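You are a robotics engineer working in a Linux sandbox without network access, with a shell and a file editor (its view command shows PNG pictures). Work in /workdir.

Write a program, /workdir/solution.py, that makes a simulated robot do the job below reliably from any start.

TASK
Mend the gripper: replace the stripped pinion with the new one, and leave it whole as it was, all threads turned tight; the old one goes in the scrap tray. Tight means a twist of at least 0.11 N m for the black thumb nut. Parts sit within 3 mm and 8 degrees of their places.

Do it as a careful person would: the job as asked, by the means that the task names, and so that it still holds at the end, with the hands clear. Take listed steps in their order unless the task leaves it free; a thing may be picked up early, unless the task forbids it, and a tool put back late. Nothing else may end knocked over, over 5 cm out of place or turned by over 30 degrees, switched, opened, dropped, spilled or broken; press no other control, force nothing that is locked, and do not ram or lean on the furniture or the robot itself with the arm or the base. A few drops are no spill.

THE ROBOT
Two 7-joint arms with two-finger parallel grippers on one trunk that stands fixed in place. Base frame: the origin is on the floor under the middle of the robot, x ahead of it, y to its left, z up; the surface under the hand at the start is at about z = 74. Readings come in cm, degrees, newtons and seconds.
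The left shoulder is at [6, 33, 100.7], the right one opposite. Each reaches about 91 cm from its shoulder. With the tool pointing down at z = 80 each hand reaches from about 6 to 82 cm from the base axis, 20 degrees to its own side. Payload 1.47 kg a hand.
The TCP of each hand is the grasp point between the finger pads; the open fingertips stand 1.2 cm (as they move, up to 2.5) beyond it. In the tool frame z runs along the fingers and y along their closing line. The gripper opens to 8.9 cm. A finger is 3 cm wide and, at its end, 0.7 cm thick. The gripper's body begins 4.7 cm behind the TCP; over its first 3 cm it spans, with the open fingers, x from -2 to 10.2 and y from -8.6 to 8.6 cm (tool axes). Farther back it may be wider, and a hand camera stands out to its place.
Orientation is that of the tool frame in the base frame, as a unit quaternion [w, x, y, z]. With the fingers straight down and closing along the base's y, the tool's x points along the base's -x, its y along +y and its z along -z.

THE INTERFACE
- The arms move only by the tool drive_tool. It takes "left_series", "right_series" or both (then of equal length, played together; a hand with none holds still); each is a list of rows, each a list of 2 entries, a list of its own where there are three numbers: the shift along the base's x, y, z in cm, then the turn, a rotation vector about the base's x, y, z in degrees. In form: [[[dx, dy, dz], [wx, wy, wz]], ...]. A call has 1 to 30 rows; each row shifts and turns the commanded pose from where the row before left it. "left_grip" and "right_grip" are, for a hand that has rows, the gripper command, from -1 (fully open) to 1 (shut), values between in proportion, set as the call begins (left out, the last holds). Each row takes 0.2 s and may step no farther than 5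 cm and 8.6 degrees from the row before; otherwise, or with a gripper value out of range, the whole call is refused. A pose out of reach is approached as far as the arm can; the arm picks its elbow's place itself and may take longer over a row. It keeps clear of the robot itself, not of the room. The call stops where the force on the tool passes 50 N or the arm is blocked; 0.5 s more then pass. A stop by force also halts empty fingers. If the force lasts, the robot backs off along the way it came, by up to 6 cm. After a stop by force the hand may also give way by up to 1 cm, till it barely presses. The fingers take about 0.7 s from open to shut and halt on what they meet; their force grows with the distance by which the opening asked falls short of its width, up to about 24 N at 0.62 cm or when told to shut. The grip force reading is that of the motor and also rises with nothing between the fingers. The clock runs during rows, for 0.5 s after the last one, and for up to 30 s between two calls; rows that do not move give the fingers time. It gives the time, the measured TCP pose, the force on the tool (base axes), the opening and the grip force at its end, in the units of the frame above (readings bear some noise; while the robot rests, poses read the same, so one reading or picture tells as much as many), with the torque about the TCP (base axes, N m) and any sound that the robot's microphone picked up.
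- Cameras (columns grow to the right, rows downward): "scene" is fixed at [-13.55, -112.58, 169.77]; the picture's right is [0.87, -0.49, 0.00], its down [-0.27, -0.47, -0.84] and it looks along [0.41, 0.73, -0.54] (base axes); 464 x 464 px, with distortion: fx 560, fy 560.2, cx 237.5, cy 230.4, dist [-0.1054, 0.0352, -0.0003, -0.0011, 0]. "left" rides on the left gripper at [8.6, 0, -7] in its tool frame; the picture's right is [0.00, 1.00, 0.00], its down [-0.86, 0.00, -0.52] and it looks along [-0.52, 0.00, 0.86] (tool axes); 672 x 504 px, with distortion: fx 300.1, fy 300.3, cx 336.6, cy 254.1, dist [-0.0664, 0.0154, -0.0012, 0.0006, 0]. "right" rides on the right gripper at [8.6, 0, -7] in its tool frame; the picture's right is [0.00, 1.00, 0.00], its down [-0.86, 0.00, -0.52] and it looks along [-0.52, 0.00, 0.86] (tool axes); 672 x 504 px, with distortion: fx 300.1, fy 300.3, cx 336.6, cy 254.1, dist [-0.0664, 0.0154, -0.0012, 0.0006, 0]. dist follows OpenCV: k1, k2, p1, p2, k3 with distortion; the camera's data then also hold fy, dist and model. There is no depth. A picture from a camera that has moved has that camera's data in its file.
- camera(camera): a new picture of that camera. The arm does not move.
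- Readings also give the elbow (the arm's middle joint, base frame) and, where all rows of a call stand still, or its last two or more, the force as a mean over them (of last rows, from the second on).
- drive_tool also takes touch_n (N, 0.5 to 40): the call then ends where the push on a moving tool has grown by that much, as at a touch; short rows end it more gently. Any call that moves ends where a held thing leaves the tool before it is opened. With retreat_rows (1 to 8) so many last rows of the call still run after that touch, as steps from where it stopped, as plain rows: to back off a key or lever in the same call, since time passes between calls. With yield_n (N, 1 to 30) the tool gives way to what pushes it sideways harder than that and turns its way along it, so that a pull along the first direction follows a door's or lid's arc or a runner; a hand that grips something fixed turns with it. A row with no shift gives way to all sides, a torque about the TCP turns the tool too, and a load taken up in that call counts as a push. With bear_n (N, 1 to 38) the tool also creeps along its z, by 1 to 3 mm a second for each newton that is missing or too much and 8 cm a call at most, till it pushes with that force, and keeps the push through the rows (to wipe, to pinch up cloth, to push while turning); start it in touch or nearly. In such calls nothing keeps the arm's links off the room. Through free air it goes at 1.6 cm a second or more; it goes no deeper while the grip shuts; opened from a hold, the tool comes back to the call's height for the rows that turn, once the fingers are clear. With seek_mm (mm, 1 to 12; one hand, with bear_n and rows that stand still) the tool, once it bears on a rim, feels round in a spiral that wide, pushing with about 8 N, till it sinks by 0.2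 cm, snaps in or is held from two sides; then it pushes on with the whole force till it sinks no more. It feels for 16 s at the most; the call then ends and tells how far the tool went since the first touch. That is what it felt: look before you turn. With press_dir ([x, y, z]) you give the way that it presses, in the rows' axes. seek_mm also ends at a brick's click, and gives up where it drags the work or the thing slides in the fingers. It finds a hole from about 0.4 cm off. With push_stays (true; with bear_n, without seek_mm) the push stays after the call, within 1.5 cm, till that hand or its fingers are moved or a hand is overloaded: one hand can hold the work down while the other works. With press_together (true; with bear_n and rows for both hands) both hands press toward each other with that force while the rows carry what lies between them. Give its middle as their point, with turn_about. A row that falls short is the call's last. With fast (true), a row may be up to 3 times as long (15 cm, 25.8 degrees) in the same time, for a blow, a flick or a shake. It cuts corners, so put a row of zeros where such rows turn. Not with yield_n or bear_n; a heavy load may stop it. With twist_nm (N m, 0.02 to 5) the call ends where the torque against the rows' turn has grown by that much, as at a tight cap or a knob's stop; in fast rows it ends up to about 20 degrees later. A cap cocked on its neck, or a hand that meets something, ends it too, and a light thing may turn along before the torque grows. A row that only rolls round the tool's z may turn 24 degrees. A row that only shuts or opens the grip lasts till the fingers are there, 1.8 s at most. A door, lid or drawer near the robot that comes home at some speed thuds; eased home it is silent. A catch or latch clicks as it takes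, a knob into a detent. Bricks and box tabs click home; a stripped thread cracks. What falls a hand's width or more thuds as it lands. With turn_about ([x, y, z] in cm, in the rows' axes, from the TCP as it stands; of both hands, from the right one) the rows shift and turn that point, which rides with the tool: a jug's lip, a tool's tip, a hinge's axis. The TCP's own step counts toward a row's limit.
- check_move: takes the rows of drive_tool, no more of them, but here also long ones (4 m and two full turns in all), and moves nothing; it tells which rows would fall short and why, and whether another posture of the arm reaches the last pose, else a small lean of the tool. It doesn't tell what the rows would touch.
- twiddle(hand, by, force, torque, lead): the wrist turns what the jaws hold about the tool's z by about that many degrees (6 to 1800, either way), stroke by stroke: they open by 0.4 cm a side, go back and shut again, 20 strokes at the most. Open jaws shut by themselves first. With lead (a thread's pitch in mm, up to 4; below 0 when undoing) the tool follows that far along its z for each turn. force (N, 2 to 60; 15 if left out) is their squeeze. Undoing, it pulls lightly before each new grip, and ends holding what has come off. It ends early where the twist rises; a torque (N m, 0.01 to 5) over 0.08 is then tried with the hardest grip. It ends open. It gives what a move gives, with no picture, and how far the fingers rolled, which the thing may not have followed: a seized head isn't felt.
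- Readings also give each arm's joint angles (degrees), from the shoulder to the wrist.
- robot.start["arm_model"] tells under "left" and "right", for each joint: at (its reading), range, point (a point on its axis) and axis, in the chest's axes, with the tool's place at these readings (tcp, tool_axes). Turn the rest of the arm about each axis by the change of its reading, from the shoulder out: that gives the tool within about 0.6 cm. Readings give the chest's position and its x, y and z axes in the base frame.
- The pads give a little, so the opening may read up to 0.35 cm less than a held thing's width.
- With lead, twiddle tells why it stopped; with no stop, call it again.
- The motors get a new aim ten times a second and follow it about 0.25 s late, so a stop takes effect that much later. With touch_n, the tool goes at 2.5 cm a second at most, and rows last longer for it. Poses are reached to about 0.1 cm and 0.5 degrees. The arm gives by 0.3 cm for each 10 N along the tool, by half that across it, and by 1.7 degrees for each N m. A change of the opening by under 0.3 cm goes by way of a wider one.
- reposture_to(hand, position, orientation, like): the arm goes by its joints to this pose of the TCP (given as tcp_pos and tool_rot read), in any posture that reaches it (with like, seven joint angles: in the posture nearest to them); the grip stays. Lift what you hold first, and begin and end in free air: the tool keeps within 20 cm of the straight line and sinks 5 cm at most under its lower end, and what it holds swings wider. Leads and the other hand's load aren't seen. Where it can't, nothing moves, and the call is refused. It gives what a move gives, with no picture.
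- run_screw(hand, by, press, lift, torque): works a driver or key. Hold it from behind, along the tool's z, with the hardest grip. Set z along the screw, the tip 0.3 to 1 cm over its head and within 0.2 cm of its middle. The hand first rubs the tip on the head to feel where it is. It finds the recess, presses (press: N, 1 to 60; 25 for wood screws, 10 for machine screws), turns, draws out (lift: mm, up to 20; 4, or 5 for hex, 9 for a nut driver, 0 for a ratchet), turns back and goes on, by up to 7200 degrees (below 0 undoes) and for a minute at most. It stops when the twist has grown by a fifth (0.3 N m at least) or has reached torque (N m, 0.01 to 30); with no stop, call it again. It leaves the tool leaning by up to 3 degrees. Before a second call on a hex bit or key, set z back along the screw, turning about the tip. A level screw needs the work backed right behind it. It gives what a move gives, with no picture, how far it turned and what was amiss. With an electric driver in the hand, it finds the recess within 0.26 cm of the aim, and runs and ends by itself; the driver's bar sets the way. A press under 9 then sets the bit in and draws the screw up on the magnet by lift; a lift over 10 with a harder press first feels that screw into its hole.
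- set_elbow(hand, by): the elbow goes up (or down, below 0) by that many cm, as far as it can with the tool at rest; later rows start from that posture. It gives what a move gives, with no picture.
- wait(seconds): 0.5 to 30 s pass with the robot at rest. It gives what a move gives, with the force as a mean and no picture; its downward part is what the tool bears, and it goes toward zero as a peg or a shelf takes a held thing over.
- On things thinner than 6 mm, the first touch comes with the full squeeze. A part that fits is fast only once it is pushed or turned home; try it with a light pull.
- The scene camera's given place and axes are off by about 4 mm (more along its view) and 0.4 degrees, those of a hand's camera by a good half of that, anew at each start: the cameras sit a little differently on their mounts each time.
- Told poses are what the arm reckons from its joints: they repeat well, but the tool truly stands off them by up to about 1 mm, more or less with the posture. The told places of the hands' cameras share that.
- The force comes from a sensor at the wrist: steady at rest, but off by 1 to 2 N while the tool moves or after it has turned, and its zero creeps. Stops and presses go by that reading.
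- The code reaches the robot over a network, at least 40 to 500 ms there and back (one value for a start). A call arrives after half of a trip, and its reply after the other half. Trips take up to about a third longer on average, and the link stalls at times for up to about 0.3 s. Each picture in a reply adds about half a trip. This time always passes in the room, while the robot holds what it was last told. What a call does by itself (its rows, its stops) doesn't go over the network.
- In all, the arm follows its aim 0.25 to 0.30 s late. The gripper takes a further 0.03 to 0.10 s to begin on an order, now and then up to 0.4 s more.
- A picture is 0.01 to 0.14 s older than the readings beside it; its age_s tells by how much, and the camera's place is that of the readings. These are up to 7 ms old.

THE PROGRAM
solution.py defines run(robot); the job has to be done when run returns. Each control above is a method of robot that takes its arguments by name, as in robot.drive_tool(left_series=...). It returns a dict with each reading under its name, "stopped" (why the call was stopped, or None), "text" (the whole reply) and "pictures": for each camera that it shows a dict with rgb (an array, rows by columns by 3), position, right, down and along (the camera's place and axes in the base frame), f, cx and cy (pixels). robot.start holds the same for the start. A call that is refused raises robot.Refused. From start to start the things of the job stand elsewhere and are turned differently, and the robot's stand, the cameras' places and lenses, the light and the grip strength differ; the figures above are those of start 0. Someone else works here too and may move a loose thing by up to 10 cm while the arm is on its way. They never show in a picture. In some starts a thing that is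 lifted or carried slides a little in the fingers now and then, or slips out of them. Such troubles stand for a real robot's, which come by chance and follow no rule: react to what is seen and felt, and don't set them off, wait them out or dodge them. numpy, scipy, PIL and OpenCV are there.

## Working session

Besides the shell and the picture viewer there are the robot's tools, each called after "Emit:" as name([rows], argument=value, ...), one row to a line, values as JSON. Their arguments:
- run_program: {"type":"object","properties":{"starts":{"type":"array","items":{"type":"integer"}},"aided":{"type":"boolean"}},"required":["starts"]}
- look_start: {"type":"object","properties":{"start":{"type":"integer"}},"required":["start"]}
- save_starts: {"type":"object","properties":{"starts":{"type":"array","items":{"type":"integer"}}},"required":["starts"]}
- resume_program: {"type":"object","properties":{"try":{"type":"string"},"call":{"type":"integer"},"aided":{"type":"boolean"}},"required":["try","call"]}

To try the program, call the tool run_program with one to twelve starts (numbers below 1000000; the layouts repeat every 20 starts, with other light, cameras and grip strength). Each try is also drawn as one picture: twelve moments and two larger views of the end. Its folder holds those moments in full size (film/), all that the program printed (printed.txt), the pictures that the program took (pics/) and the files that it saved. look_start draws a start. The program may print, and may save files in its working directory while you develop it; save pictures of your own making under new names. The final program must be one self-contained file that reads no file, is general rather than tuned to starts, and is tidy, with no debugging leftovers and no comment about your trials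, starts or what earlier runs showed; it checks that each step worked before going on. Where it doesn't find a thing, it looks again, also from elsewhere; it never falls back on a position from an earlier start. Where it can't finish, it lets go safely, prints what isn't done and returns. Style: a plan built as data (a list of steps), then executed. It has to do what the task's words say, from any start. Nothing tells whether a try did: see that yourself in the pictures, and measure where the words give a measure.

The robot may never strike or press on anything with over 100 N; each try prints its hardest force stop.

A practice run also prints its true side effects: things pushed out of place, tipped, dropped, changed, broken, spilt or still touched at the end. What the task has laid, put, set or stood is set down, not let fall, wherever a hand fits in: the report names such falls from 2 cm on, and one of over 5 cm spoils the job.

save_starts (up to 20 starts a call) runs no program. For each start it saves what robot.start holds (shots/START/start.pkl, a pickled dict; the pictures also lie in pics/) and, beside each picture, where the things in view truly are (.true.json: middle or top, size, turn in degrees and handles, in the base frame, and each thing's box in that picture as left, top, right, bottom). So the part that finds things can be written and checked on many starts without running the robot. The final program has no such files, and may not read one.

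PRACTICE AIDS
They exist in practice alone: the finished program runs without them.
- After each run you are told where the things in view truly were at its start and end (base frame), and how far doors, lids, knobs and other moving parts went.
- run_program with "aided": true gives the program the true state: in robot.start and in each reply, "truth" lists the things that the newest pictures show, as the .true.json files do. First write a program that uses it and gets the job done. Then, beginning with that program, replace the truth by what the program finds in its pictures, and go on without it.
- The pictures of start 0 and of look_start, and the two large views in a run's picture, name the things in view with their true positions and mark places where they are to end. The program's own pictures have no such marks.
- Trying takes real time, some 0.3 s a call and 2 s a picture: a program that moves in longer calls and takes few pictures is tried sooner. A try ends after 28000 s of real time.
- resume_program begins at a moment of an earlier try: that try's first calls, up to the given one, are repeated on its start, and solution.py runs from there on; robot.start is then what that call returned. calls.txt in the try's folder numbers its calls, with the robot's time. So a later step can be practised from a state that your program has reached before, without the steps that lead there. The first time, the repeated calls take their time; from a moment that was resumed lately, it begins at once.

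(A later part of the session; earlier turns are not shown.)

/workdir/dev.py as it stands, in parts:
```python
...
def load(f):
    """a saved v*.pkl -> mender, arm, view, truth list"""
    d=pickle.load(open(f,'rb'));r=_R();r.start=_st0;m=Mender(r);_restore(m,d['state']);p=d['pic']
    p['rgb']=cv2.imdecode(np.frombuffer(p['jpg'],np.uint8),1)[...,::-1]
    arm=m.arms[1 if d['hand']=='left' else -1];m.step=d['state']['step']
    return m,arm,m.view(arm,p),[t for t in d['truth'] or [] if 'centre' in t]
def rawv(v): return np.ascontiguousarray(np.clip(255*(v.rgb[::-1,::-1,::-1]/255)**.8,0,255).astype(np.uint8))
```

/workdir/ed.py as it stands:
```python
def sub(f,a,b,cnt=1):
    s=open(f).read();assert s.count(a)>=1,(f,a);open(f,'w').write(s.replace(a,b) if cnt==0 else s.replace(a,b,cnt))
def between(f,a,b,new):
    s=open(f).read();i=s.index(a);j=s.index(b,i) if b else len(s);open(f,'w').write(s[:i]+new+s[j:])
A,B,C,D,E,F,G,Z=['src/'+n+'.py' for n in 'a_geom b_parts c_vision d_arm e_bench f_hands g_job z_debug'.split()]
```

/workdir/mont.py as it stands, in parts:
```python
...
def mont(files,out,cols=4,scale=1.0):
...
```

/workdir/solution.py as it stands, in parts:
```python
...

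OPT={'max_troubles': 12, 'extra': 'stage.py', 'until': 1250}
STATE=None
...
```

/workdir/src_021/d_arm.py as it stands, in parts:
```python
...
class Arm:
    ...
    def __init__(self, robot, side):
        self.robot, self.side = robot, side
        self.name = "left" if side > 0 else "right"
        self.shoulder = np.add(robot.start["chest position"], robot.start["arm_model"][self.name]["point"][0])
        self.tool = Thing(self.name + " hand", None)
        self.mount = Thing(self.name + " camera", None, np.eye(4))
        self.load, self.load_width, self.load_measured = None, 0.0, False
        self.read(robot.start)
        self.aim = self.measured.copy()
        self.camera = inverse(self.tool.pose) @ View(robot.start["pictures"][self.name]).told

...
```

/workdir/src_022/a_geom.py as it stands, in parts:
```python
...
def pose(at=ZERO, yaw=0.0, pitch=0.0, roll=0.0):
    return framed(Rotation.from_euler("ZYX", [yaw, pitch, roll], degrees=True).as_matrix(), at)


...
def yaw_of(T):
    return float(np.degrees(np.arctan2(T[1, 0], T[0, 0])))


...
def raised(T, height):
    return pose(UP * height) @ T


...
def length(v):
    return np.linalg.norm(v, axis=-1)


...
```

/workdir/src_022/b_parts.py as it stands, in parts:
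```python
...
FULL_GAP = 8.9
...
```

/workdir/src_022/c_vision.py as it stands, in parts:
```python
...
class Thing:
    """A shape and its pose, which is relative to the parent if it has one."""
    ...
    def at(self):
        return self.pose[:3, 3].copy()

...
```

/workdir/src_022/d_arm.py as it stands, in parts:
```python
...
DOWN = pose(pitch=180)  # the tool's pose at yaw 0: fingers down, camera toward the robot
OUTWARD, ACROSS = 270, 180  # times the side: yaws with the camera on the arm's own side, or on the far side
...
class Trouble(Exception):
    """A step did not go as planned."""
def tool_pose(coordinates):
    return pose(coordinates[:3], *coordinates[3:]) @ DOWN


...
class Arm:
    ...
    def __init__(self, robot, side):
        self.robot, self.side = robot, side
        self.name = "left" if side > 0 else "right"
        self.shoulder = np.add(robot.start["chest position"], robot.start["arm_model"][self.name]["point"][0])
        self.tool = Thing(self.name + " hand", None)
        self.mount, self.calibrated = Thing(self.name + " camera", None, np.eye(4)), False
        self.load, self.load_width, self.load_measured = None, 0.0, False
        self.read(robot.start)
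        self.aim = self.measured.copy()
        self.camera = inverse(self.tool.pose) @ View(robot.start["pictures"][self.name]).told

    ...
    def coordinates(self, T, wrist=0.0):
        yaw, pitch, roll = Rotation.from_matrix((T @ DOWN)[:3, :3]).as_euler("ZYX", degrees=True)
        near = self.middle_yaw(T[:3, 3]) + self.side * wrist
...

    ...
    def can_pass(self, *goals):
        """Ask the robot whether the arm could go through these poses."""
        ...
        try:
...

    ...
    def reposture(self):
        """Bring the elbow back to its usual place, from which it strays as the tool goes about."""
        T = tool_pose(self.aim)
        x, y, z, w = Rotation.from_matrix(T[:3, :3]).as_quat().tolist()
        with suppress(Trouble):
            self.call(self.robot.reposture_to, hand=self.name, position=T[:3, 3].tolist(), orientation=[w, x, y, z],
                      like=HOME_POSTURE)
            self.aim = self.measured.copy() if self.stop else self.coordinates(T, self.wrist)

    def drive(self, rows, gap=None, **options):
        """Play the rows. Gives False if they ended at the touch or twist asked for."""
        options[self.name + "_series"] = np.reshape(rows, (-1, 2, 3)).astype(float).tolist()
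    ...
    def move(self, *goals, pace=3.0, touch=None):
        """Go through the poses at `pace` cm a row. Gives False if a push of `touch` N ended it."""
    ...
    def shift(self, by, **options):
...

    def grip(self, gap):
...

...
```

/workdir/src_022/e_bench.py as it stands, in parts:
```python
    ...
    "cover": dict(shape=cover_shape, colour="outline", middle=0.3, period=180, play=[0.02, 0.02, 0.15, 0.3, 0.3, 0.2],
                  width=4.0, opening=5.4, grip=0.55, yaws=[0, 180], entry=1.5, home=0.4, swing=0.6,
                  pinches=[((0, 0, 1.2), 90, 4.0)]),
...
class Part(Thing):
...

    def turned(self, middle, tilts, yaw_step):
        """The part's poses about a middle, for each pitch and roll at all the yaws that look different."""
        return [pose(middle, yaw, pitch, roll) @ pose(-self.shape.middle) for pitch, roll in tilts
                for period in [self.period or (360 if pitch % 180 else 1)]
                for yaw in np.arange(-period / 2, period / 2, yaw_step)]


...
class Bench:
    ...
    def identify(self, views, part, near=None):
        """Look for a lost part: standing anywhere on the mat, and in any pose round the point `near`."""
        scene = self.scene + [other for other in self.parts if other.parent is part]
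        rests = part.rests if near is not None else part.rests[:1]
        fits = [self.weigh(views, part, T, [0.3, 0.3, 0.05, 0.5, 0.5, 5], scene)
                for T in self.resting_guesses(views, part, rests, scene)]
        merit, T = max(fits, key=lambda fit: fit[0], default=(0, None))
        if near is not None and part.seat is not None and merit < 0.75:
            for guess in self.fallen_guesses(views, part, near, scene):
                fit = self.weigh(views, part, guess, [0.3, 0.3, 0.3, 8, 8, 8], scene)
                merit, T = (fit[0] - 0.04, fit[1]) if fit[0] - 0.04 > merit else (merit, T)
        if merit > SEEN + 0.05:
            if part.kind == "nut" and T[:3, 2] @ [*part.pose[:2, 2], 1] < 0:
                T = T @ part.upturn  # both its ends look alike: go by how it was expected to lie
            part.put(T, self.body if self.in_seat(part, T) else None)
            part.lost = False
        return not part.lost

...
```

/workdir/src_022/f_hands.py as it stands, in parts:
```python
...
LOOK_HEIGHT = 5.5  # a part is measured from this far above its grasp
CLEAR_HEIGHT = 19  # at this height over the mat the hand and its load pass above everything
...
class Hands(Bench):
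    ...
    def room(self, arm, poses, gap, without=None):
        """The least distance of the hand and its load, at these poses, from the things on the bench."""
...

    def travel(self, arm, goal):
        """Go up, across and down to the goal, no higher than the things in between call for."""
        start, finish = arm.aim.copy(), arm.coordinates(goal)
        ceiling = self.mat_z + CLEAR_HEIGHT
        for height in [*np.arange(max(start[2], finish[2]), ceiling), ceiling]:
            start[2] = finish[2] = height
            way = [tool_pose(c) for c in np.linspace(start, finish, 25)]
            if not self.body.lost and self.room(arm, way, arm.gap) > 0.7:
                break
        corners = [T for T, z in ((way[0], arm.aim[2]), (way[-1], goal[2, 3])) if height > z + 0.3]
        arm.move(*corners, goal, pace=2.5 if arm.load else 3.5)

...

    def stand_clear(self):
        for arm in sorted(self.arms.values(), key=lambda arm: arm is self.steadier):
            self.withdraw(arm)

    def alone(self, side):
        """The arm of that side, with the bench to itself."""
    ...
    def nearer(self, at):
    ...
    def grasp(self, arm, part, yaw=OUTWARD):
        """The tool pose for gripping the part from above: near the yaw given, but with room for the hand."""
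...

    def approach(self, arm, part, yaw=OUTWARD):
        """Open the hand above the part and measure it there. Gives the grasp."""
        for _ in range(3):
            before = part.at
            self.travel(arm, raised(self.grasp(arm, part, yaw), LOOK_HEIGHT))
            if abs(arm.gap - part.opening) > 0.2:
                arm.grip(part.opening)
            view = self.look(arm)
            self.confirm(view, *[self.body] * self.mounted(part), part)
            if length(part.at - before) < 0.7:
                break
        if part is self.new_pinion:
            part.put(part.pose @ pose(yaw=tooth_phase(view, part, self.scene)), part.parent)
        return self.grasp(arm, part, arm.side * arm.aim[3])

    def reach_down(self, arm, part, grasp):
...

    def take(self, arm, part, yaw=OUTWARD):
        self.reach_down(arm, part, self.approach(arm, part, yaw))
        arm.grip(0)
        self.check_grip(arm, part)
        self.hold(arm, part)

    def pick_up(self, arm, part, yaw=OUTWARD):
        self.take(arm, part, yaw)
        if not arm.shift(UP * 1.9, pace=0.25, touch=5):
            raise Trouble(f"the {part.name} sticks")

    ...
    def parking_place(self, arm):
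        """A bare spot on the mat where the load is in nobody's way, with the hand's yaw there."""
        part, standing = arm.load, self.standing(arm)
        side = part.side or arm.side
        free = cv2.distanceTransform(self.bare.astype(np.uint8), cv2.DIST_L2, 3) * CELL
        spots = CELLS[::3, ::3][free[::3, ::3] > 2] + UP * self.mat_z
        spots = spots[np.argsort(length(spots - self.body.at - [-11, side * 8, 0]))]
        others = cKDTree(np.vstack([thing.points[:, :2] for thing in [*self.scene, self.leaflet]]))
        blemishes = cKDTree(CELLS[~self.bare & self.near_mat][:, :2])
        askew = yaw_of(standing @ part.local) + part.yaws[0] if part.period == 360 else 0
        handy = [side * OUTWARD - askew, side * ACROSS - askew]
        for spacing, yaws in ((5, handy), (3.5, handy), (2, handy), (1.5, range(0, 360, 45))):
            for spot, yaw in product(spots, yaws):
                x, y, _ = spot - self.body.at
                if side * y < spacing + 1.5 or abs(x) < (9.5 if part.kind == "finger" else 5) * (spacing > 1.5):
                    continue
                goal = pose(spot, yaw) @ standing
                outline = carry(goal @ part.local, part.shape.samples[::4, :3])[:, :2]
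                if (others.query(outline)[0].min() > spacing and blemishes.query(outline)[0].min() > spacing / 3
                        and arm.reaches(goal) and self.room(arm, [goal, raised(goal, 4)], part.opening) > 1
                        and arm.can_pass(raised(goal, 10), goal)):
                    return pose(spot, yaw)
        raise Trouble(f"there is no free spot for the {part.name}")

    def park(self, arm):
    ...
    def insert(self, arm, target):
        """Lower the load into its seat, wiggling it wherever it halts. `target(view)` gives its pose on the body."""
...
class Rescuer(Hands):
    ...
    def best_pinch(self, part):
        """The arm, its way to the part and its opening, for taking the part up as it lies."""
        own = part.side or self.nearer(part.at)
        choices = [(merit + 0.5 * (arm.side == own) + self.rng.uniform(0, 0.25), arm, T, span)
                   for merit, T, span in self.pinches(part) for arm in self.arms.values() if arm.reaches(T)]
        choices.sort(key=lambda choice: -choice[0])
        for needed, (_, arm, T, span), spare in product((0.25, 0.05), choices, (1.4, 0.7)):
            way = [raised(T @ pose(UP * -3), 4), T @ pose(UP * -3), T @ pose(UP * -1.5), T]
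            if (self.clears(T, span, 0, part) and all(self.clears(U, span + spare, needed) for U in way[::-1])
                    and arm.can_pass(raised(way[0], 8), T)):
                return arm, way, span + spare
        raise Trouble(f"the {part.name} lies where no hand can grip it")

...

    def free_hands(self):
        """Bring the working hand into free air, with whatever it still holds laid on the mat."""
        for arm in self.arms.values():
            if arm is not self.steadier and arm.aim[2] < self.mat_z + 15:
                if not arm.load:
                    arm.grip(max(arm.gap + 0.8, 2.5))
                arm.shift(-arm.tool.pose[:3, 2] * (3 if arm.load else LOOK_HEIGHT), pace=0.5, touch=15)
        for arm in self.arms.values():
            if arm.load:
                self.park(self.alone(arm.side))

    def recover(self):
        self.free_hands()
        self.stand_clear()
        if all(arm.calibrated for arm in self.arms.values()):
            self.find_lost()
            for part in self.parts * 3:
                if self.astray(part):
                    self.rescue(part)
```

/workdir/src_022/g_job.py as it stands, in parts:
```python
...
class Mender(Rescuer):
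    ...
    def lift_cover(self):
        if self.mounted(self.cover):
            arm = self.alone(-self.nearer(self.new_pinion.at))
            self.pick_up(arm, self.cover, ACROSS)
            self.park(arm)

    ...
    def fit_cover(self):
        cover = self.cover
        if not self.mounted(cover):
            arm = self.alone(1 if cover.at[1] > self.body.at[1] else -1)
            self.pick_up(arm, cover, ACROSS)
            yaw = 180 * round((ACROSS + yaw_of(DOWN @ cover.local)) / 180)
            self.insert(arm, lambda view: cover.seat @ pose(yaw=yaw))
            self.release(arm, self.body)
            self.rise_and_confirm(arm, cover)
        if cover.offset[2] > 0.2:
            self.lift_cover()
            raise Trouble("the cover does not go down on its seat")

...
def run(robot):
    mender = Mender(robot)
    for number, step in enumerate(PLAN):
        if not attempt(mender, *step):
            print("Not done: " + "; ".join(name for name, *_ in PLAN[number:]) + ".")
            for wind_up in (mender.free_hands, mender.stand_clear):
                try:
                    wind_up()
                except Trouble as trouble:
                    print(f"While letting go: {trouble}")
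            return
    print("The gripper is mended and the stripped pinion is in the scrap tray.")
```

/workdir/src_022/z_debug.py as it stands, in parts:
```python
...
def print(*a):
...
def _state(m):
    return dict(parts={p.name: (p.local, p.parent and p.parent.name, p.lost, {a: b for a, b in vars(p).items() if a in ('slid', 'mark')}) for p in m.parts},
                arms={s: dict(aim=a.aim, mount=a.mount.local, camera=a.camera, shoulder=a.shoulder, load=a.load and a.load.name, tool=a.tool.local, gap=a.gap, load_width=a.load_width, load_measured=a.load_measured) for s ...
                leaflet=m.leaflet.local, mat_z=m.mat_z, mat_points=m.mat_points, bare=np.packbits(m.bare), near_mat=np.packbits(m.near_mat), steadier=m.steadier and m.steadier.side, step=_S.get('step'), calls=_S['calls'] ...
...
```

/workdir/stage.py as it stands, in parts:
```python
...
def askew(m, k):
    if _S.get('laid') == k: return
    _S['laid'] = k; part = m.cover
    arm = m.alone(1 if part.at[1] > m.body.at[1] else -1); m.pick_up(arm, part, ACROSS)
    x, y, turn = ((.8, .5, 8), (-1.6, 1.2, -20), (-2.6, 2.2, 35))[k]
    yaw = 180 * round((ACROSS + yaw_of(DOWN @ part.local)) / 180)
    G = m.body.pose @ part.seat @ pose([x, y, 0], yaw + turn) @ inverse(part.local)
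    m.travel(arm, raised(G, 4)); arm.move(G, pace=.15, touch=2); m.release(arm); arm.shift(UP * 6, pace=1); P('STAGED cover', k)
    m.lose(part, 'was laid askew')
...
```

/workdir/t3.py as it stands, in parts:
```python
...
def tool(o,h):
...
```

```bash
cd /workdir; cat > /tmp/e.py <<'E'
from ed import *
between(F,'    def travel(self','    def stand_clear','''    def route(self, arm, goal):
        """Poses that lead up, across and down to the goal, no higher than the things in between call for."""
        start, finish = arm.aim.copy(), arm.coordinates(goal)
        ceiling = self.mat_z + CLEAR_HEIGHT
        for height in [*np.arange(max(start[2], finish[2]), ceiling), ceiling]:
            start[2] = finish[2] = height
            way = [tool_pose(c) for c in np.linspace(start, finish, 25)]
            if not self.body.lost and self.room(arm, way, arm.gap) > 0.7:
                break
        return [T for T, z in ((way[0], arm.aim[2]), (way[-1], goal[2, 3])) if height > z + 0.3] + [goal]

    def travel(self, arm, goal):
        arm.move(*self.route(arm, goal), pace=2.5 if arm.load else 3.5)

    def withdraw(self, arm):
        """Take an arm out of the other one's way, and into its usual posture."""
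        if self.steadier is arm:
            arm.grip(FULL_GAP)
            self.steadier = None
            arm.shift(-8 * arm.tool.pose[:3, 2], pace=2)
        rest = [36, arm.side * max(40, arm.side * self.body.at[1] + 34), self.mat_z + 25]
        if length(arm.aim[:3] - rest) > 2:
            try:
                self.travel(arm, pose(rest, arm.side * 240) @ DOWN)
            finally:
                if arm.aim[2] > self.mat_z + 12 and self.room(arm, [arm.tool.pose], arm.gap) > 4:
                    arm.reposture()

''')
sub(F,"arm.can_pass(raised(goal, 10), goal)","arm.can_pass(*self.route(arm, raised(goal, 3.5)), goal)")
sub(F,"arm.can_pass(raised(way[0], 8), T)","arm.can_pass(*self.route(arm, way[0]), T)")
between(F,'    def free_hands','    def recover','''    def free_hands(self):
        """Bring the working hand into free air, with whatever it still holds laid on the mat."""
        for arm in self.arms.values():
            if arm is not self.steadier and arm.aim[2] < self.mat_z + 15:
                with suppress(Trouble):
                    if not arm.load:
                        arm.grip(max(arm.gap + 0.8, 2.5))
                    arm.shift(-arm.tool.pose[:3, 2] * (3 if arm.load else LOOK_HEIGHT), pace=0.5, touch=15)
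            if arm.load and arm.cramped:
                self.withdraw(arm)
            if arm.load:
                self.park(self.alone(arm.side))

''')
sub(D,'''            self.aim = self.measured.copy()
            raise Trouble(f"the {self.name} arm fell short''','''            self.aim, self.cramped = self.measured.copy(), True
            raise Trouble(f"the {self.name} arm fell short''')
sub(D,'''self.coordinates(T, self.wrist)

    def drive''','''self.coordinates(T, self.wrist)
            self.cramped = False

    def drive''')
sub(D,'''        self.mount, self.calibrated = Thing(self.name + " camera", None, np.eye(4)), False
''','''        self.mount = Thing(self.name + " camera", None, np.eye(4))
        self.calibrated = self.cramped = False
''')
sub(G,"(mender.free_hands, mender.stand_clear):","(mender.free_hands, mender.stand_clear) * 2:")
# the cover goes back the way round it was
sub(E,"yaws=[0, 180], entry=1.5","yaws=[ACROSS], entry=1.5")
sub(F,"if part.period == 360 else 0","if part.period else 0")
sub(G,'''            arm = self.alone(-self.nearer(self.new_pinion.at))
            self.pick_up(arm, self.cover, ACROSS)
''','''            self.cover.side = self.cover.side or -self.nearer(self.new_pinion.at)
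            arm = self.alone(self.cover.side)
            self.pick_up(arm, self.cover)
''')
sub(G,'''            arm = self.alone(1 if cover.at[1] > self.body.at[1] else -1)
            self.pick_up(arm, cover, ACROSS)
            yaw = 180 * round((ACROSS + yaw_of(DOWN @ cover.local)) / 180)
            self.insert(arm, lambda view: cover.seat @ pose(yaw=yaw))
''','''            arm = self.alone(cover.side)
            self.pick_up(arm, cover)
            self.insert(arm, lambda view: cover.seat)
''')
sub(F,'''    def take(self, arm, part, yaw=OUTWARD):
        self.reach_down(arm, part, self.approach(arm, part, yaw))''','''    def take(self, arm, part):
        self.reach_down(arm, part, self.approach(arm, part))''')
sub(F,'''    def pick_up(self, arm, part, yaw=OUTWARD):
        self.take(arm, part, yaw)''','''    def pick_up(self, arm, part):
        self.take(arm, part)''')
sub(F,"def approach(self, arm, part, yaw=OUTWARD)","def approach(self, arm, part)")
sub(F,"raised(self.grasp(arm, part, yaw), LOOK_HEIGHT)","raised(self.grasp(arm, part), LOOK_HEIGHT)")
sub(E,'''            if part.kind == "nut" and T[:3, 2] @ [*part.pose[:2, 2], 1] < 0:
                T = T @ part.upturn  # both its ends look alike: go by how it was expected to lie
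''','''            T = part.likeliest(T)
''')
sub(E,'''    def turned(self''','''    def likeliest(self, T):
        """Of the poses that look just like this one, the one that agrees with how the part was expected to lie."""
        if self.kind == "nut" and T[:3, 2] @ [*self.pose[:2, 2], 1] < 0:
            return T @ self.upturn
        if self.period == 180 and T[:3, 0] @ self.pose[:3, 0] < 0:
            return T @ pose(yaw=180)
        return T

    def turned(self''')
sub(Z,"('slid', 'mark')","('side',)")
sub('stage.py',"m.pick_up(arm, part, ACROSS)","m.pick_up(arm, part)")
E
python3 - < /tmp/e.py; grep -h -A12 -E "STEP (8|11) " runs/0{15,23}_start*/log.txt | grep -E "sight cover" | grep -v "\[ *-\?0\." | awk '{print $4,$5,$6,$7,$8}' | tr '\n' ';'; cat > /tmp/a.py <<'E'
from dev import *
fs=[f for f in sorted(glob.glob('runs/023_start58/v*.pkl')) if int(f[-8:-4])>245][:4]
print(fs)
ims=[]
for f in fs:
    m,arm,v,tr=load(f);ims.append(rawv(v)[100:400,170:500])
print([t for t in tr if 'cover' in t['name']])
mont(ims,'o.png',4,1.3)
E
python3 - < /tmp/a.py
```

```text
['runs/023_start58/v0250.pkl', 'runs/023_start58/v0252.pkl', 'runs/023_start58/v0254.pkl', 'runs/023_start58/v0256.pkl']
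[{'name': 'grey gear cover', 'centre': [59.0, 3.6, 82.1], 'size': [12.0, 5.8, 1.5], 'yaw': -82.0, 'tilt': 0, 'foot_top_z': [81.4, 82.9]}]
```

View /workdir/o.png

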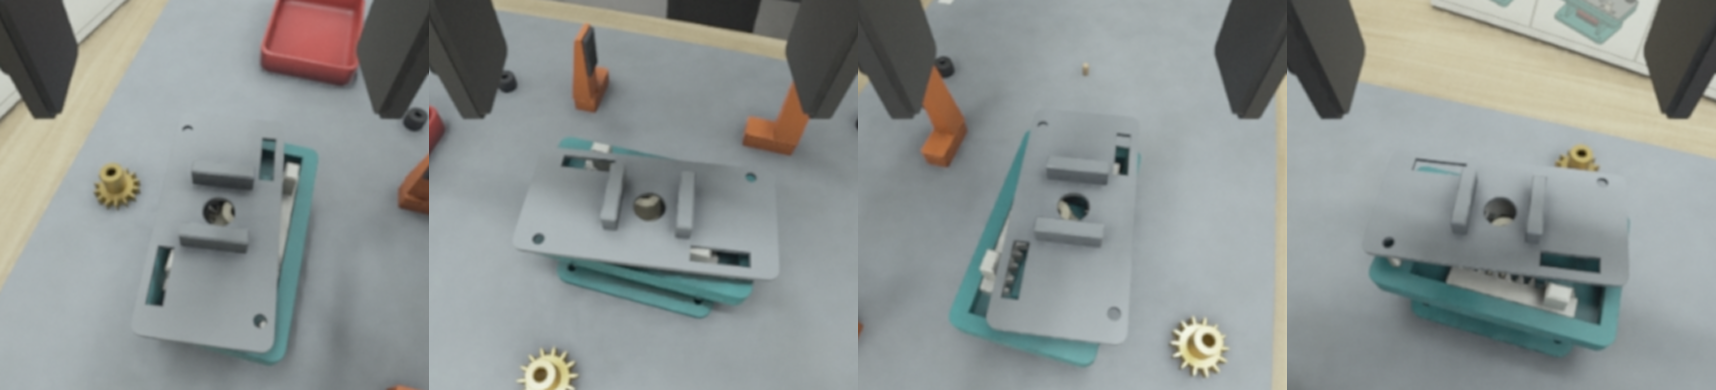

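```bash
cd /workdir && ls && wc -l src/*.py
```

```text
a.txt
b.txt
build.py
cam.py
dev.py
ed.py
geomfit.py
geomfit_shapes.py
last.sh
lg.sh
lib0.py
mock.py
mont.py
mounts.pkl
o.png
o0.txt
pics
runs
scan.py
shots
skew.py
solution.py
src
src_013
src_015
src_021
src_022
stage.py
start0
t1.py
t10.py
t11.py
t12.py
t13.py
t2.py
t3.py
t4.py
t5.py
t6.py
t7.py
t8.py
t9.py
v
  173 src/a_geom.py
  108 src/b_parts.py
  324 src/c_vision.py
  160 src/d_arm.py
  254 src/e_bench.py
  375 src/f_hands.py
  348 src/g_job.py
  103 src/z_debug.py
 1845 total
```

```bash
cd /workdir && cat src/a_geom.py src/b_parts.py
```

```text
"""Mend the rack-and-pinion gripper on the mat: strip it down, change its pinion, build it up again.

Every part is measured by fitting the edges of its shape to the hand cameras' pictures just before
it is handled. The last millimetre of each fit is found by feel. PLAN, at the end, lists the steps.
"""
import copy
import time
from contextlib import suppress
from functools import cached_property, lru_cache
from itertools import product

import cv2
import numpy as np
from scipy.ndimage import gaussian_filter, maximum_filter
from scipy.spatial import cKDTree
from scipy.spatial.transform import Rotation

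# ---------------------------------------------------------------- poses (4 x 4, cm, degrees)

UP = np.array([0.0, 0.0, 1.0])
ZERO = np.zeros(3)


def framed(axes, at):
    T = np.eye(4)
    T[:3, :3], T[:3, 3] = axes, at
    return T


def pose(at=ZERO, yaw=0.0, pitch=0.0, roll=0.0):
    return framed(Rotation.from_euler("ZYX", [yaw, pitch, roll], degrees=True).as_matrix(), at)


def inverse(T):
    return np.linalg.inv(T)


def carry(T, points):
    return np.asarray(points, float) @ T[:3, :3].T + T[:3, 3]


def nudge(step):
    """The pose of a small shift (cm) and turn (rotation vector, degrees)."""
    return framed(Rotation.from_rotvec(step[3:], degrees=True).as_matrix(), step[:3])


def turn_between(A, B):
    """The rotation vector, in base axes, that turns pose A into pose B."""
    return Rotation.from_matrix(B[:3, :3] @ A[:3, :3].T).as_rotvec(degrees=True)


def yaw_of(T):
    return float(np.degrees(np.arctan2(T[1, 0], T[0, 0])))


def tilt_of(T):
    return float(np.degrees(np.arccos(np.clip(T[2, 2], -1, 1))))


def level(T):
    return pose(T[:3, 3], yaw_of(T))


def raised(T, height):
    return pose(UP * height) @ T


def wrap(angle, period=360.0):
    return (angle + period / 2) % period - period / 2


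def length(v):
    return np.linalg.norm(v, axis=-1)


# ---------------------------------------------------------------- shapes of the parts


def box(x0, x1, y0, y1):
    return np.array([[x0, y0], [x1, y0], [x1, y1], [x0, y1]], float)


def circle(radius, x=0.0, y=0.0, corners=24):
    a = np.arange(corners) * 2 * np.pi / corners
    return np.c_[x + radius * np.cos(a), y + radius * np.sin(a)]


def rounded(half_x, half_y, radius):
    a = np.radians(np.add.outer([0, 90, 180, 270], [0, 22.5, 45, 67.5, 90])).ravel()
    signs = np.repeat([[1, 1], [-1, 1], [-1, -1], [1, -1]], 5, axis=0)
    return signs * [half_x - radius, half_y - radius] + radius * np.c_[np.cos(a), np.sin(a)]


class Shape:
    """Convex solids that hide what lies behind them, and sample points on the edges that show."""

    def __init__(self, spacing=0.25):
        self.spacing = spacing
        self.solids = []
        self.corners = np.zeros((0, 3))
        self.samples = np.zeros((0, 13))  # point, tangent, both face normals, is a crease

    @cached_property
    def middle(self):
        return (self.corners.min(axis=0) + self.corners.max(axis=0)) / 2

    @cached_property
    def radius(self):
        return length(self.corners - self.middle).max()

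    @cached_property
    def points(self):
        return np.vstack([self.corners, self.samples[:, :3]])

    @cached_property
    def skin(self):
        """Points spread evenly just under the surface."""
        points = np.random.default_rng(0).uniform(self.corners.min(axis=0), self.corners.max(axis=0), (4000, 3))
        return points[np.abs(self.distances(points) + 0.1) < 0.1][:150]

    def edge(self, a, b, normal1=UP, normal2=UP, crease=True):
        a, b = np.array(a, float), np.array(b, float)
        count = max(1, int(length(b - a) / self.spacing + 0.37))
        points = a + np.outer((np.arange(count) + 0.5) / count, b - a)
        rest = np.r_[(b - a) / length(b - a), normal1, normal2, crease]
        self.samples = np.vstack([self.samples, np.c_[points, np.tile(rest, (count, 1))]])

    def outline(self, polygon, z, normal=UP):
        for a, b in zip(polygon, np.roll(polygon, -1, axis=0)):
            self.edge([*a, z], [*b, z], normal, normal)

    def prism(self, polygon, low, high, axes=(0, 1, 2), edges="top side bottom", solid=True):
        """A counter-clockwise convex polygon in two of the axes, drawn out along the third."""
        frame = np.eye(3)[list(axes)]
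        along = np.roll(polygon, -1, axis=0) - polygon
        normals = np.c_[along[:, 1], -along[:, 0], 0 * along[:, 0]] / length(along)[:, None] @ frame
        bottom, top = (np.c_[polygon, np.full(len(polygon), z)] @ frame for z in (low, high))
        for i, normal in enumerate(normals):
            j = (i + 1) % len(polygon)
            if "top" in edges:
                self.edge(top[i], top[j], normal, frame[2])
            if "bottom" in edges:
                self.edge(bottom[i], bottom[j], normal, -frame[2])
            if "side" in edges:
                self.edge(bottom[i], top[i], normal, normals[i - 1], normal @ normals[i - 1] < 0.8)
        self.corners = np.vstack([self.corners, bottom, top])
        if solid:
            self.solids.append((np.vstack([normals, frame[2], -frame[2]]),
                                np.r_[np.sum(normals * bottom, axis=1), high, -low]))

    def hides(self, eye, points):
        """Which of the points have one of the solids between them and the eye (own frame)."""
        hidden = np.zeros(len(points), bool)
        near = length(np.cross(eye - points, eye - self.middle)) < self.radius * length(eye - points)
        points = points[near]
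        for normals, offsets in self.solids if len(points) else ():
            start = points @ normals.T - offsets + 0.01
            rate = (eye - points) @ normals.T
            cross = -start / np.where(np.abs(rate) < 1e-9, 1e-9, rate)
            enter = np.where(rate < -1e-9, cross, 0).max(axis=1)
            leave = np.where(rate >= -1e-9, cross, 1).min(axis=1)
            hidden[near] |= enter < leave
        return hidden

    def lowest(self, T):
        """The height of the lowest corner at this pose."""
        return carry(T, self.corners)[:, 2].min()

    def distances(self, points):
        """About how far each point lies outside the solids (own frame)."""
        return np.min([(points @ normals.T - offsets).max(axis=1) for normals, offsets in self.solids], axis=0)


# The body's frame: origin on the mat under its middle, y along the racks. Each part has its origin
# at its foot. The gripper looks the same when turned by half a turn; "side" is +1 or -1 along y.
FLOOR, DECK, COVER_TOP = 4.2, 5.1, 5.4
STUD, POST = (-2.3, 4.8), (2.1, 3.4)
POST_HEIGHT, TRAY_FLOOR = 2.35, 0.4
TEETH, PITCH_RADIUS = 14, 1.4
THREAD_PITCH, THREAD_LENGTH = 0.08, 0.46


def body_shape():
    shape = Shape(0.3)
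    shape.prism(rounded(3.6, 4.75, 0.6), 0, 0.4, edges="")
    shape.prism(box(-2, 2, -3.3, 3.3), 0.4, 3.8, edges="")
    shape.prism(rounded(3.5, 6, 0.58), 3.77, FLOOR, edges="")
    shape.prism(rounded(3.5, 6, 0.58), 3.77, DECK, solid=False)
    shape.prism(circle(0.28, corners=12), FLOOR, 5.25, edges="side")
    pocket = np.array([[2.65, -4], [2.65, 5.235], [-1.4, 5.235], [-1.4, 4]])
    shape.outline(np.vstack([pocket, -pocket]), DECK)
    for side in (1, -1):
        for wall in (box(2.65, 3.5, -5.4, 5.4), box(-2.9, 2.9, 5.235, 6), box(-2.9, -1.4, 4, 5.6)):
            shape.prism(side * wall, 4.1, DECK, edges="")
        shape.prism(side * circle(0.22, *STUD, corners=12), DECK, 6.05, edges="side")
        shape.outline(side * box(-1.11, 1.11, 1.95, 3.75), 4.6)
    return shape


def cover_shape():
    shape = Shape()
    shape.prism(rounded(2.9, 6, 0.52), 0, 0.3)
    shape.outline(circle(0.795), 0.3)
    for side in (1, -1):
        shape.prism(side * box(-1.49, 1.49, 1.31, 1.99), 0.3, 1.46)
        shape.outline(side * box(1.7, 2.5, 2.04, 4.75), 0.3)
        shape.outline(side * circle(0.245, *STUD, corners=12), 0.3)
    return shape


def nut_shape():
    shape = Shape(0.2)
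    shape.prism(circle(0.76), 0, 1.1, edges="side bottom")
    shape.prism(circle(0.73), 0.5, 1.19, edges="top")
    shape.outline(circle(0.345, corners=16), 1.19)
    return shape


def pinion_shape():
    shape = Shape(0.2)
    shape.prism(circle(0.754), 0.88, 2.39)
    shape.outline(circle(0.307, corners=16), 2.39)
    shape.outline(circle(0.307, corners=16), 0, -UP)
    shape.prism(circle(1.5), 0, 0.7, edges="")
    return shape


def rack_shape():
    shape = Shape(0.2)
    shape.prism(box(-0.337, 0.337, -0.5, 0.5), 0.816, POST_HEIGHT)
    shape.prism(box(-0.437, 0.473, -5.2, 1), 0, 0.816, edges="top")
    return shape


def finger_shape():
    shape = Shape()
    shape.prism(box(-0.87, 2.85, -0.9, 0.9), 0, 1.35)
    blade = np.array([[-0.58, 1.35], [0.88, 1.35], [-0.07, 6.61], [-0.5, 6.81], [-0.58, 6.81]])
    shape.prism(blade, -0.894, 0.894, axes=(1, 2, 0))
    shape.prism(box(-0.87, 0.87, -0.86, -0.58), 3.65, 6.66)
    return shape


def tray_shape():
    shape = Shape(0.5)
    shape.prism(rounded(3.96, 5.46, 1.1), 0, 2.05, edges="top", solid=False)
    shape.prism(rounded(4, 5.5, 1.1), 0, TRAY_FLOOR, edges="")
    return shape


def leaflet_shape():
    """The room kept free for the leaflet, which leans back behind the mat."""
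    shape = Shape(2.0)
    for z in range(0, 28, 2):
        shape.edge([0.35 * z, -35, z], [0.35 * z, 35, z])
    return shape


FULL_GAP = 8.9


def tip_length(gap):
    """How far the robot's fingertips stand beyond the TCP: they swing on links."""
    return float(np.sqrt(5.5 ** 2 - ((gap - 1.78) / 2) ** 2) - 3.0)


@lru_cache(32)
def hand_shape(gap, whole=True):
    """The robot's hand in the tool frame; if not whole, only what its own camera sees of it."""
    shape, y, tip = Shape(1.0), gap / 2, tip_length(gap)
    pad = np.array([[y, tip], [y, -4.7], [y + 1.6, -4.7], [y + 0.7, tip]])
    link = np.array([[y + 0.9, tip - 3.7], [0, -6.5], [y + 5.2, -6.5], [y + 5.2, tip - 6.4], [y + 2.1, tip - 3.7]])
    for outline, half_width in ((pad, 1.5), (link, 1.3)):
        for polygon in (outline, outline[::-1] * [-1, 1]):
            shape.prism(polygon, -half_width, half_width, axes=(1, 2, 0))
    shape.prism(box(-2.5, 10.4 if whole else 2.5, -5.5, 5.5), -7.7, -4.7)
    if whole:
        shape.prism(box(-6, 11, -5.5, 5.5), -30, -7.7)
    return shape
```

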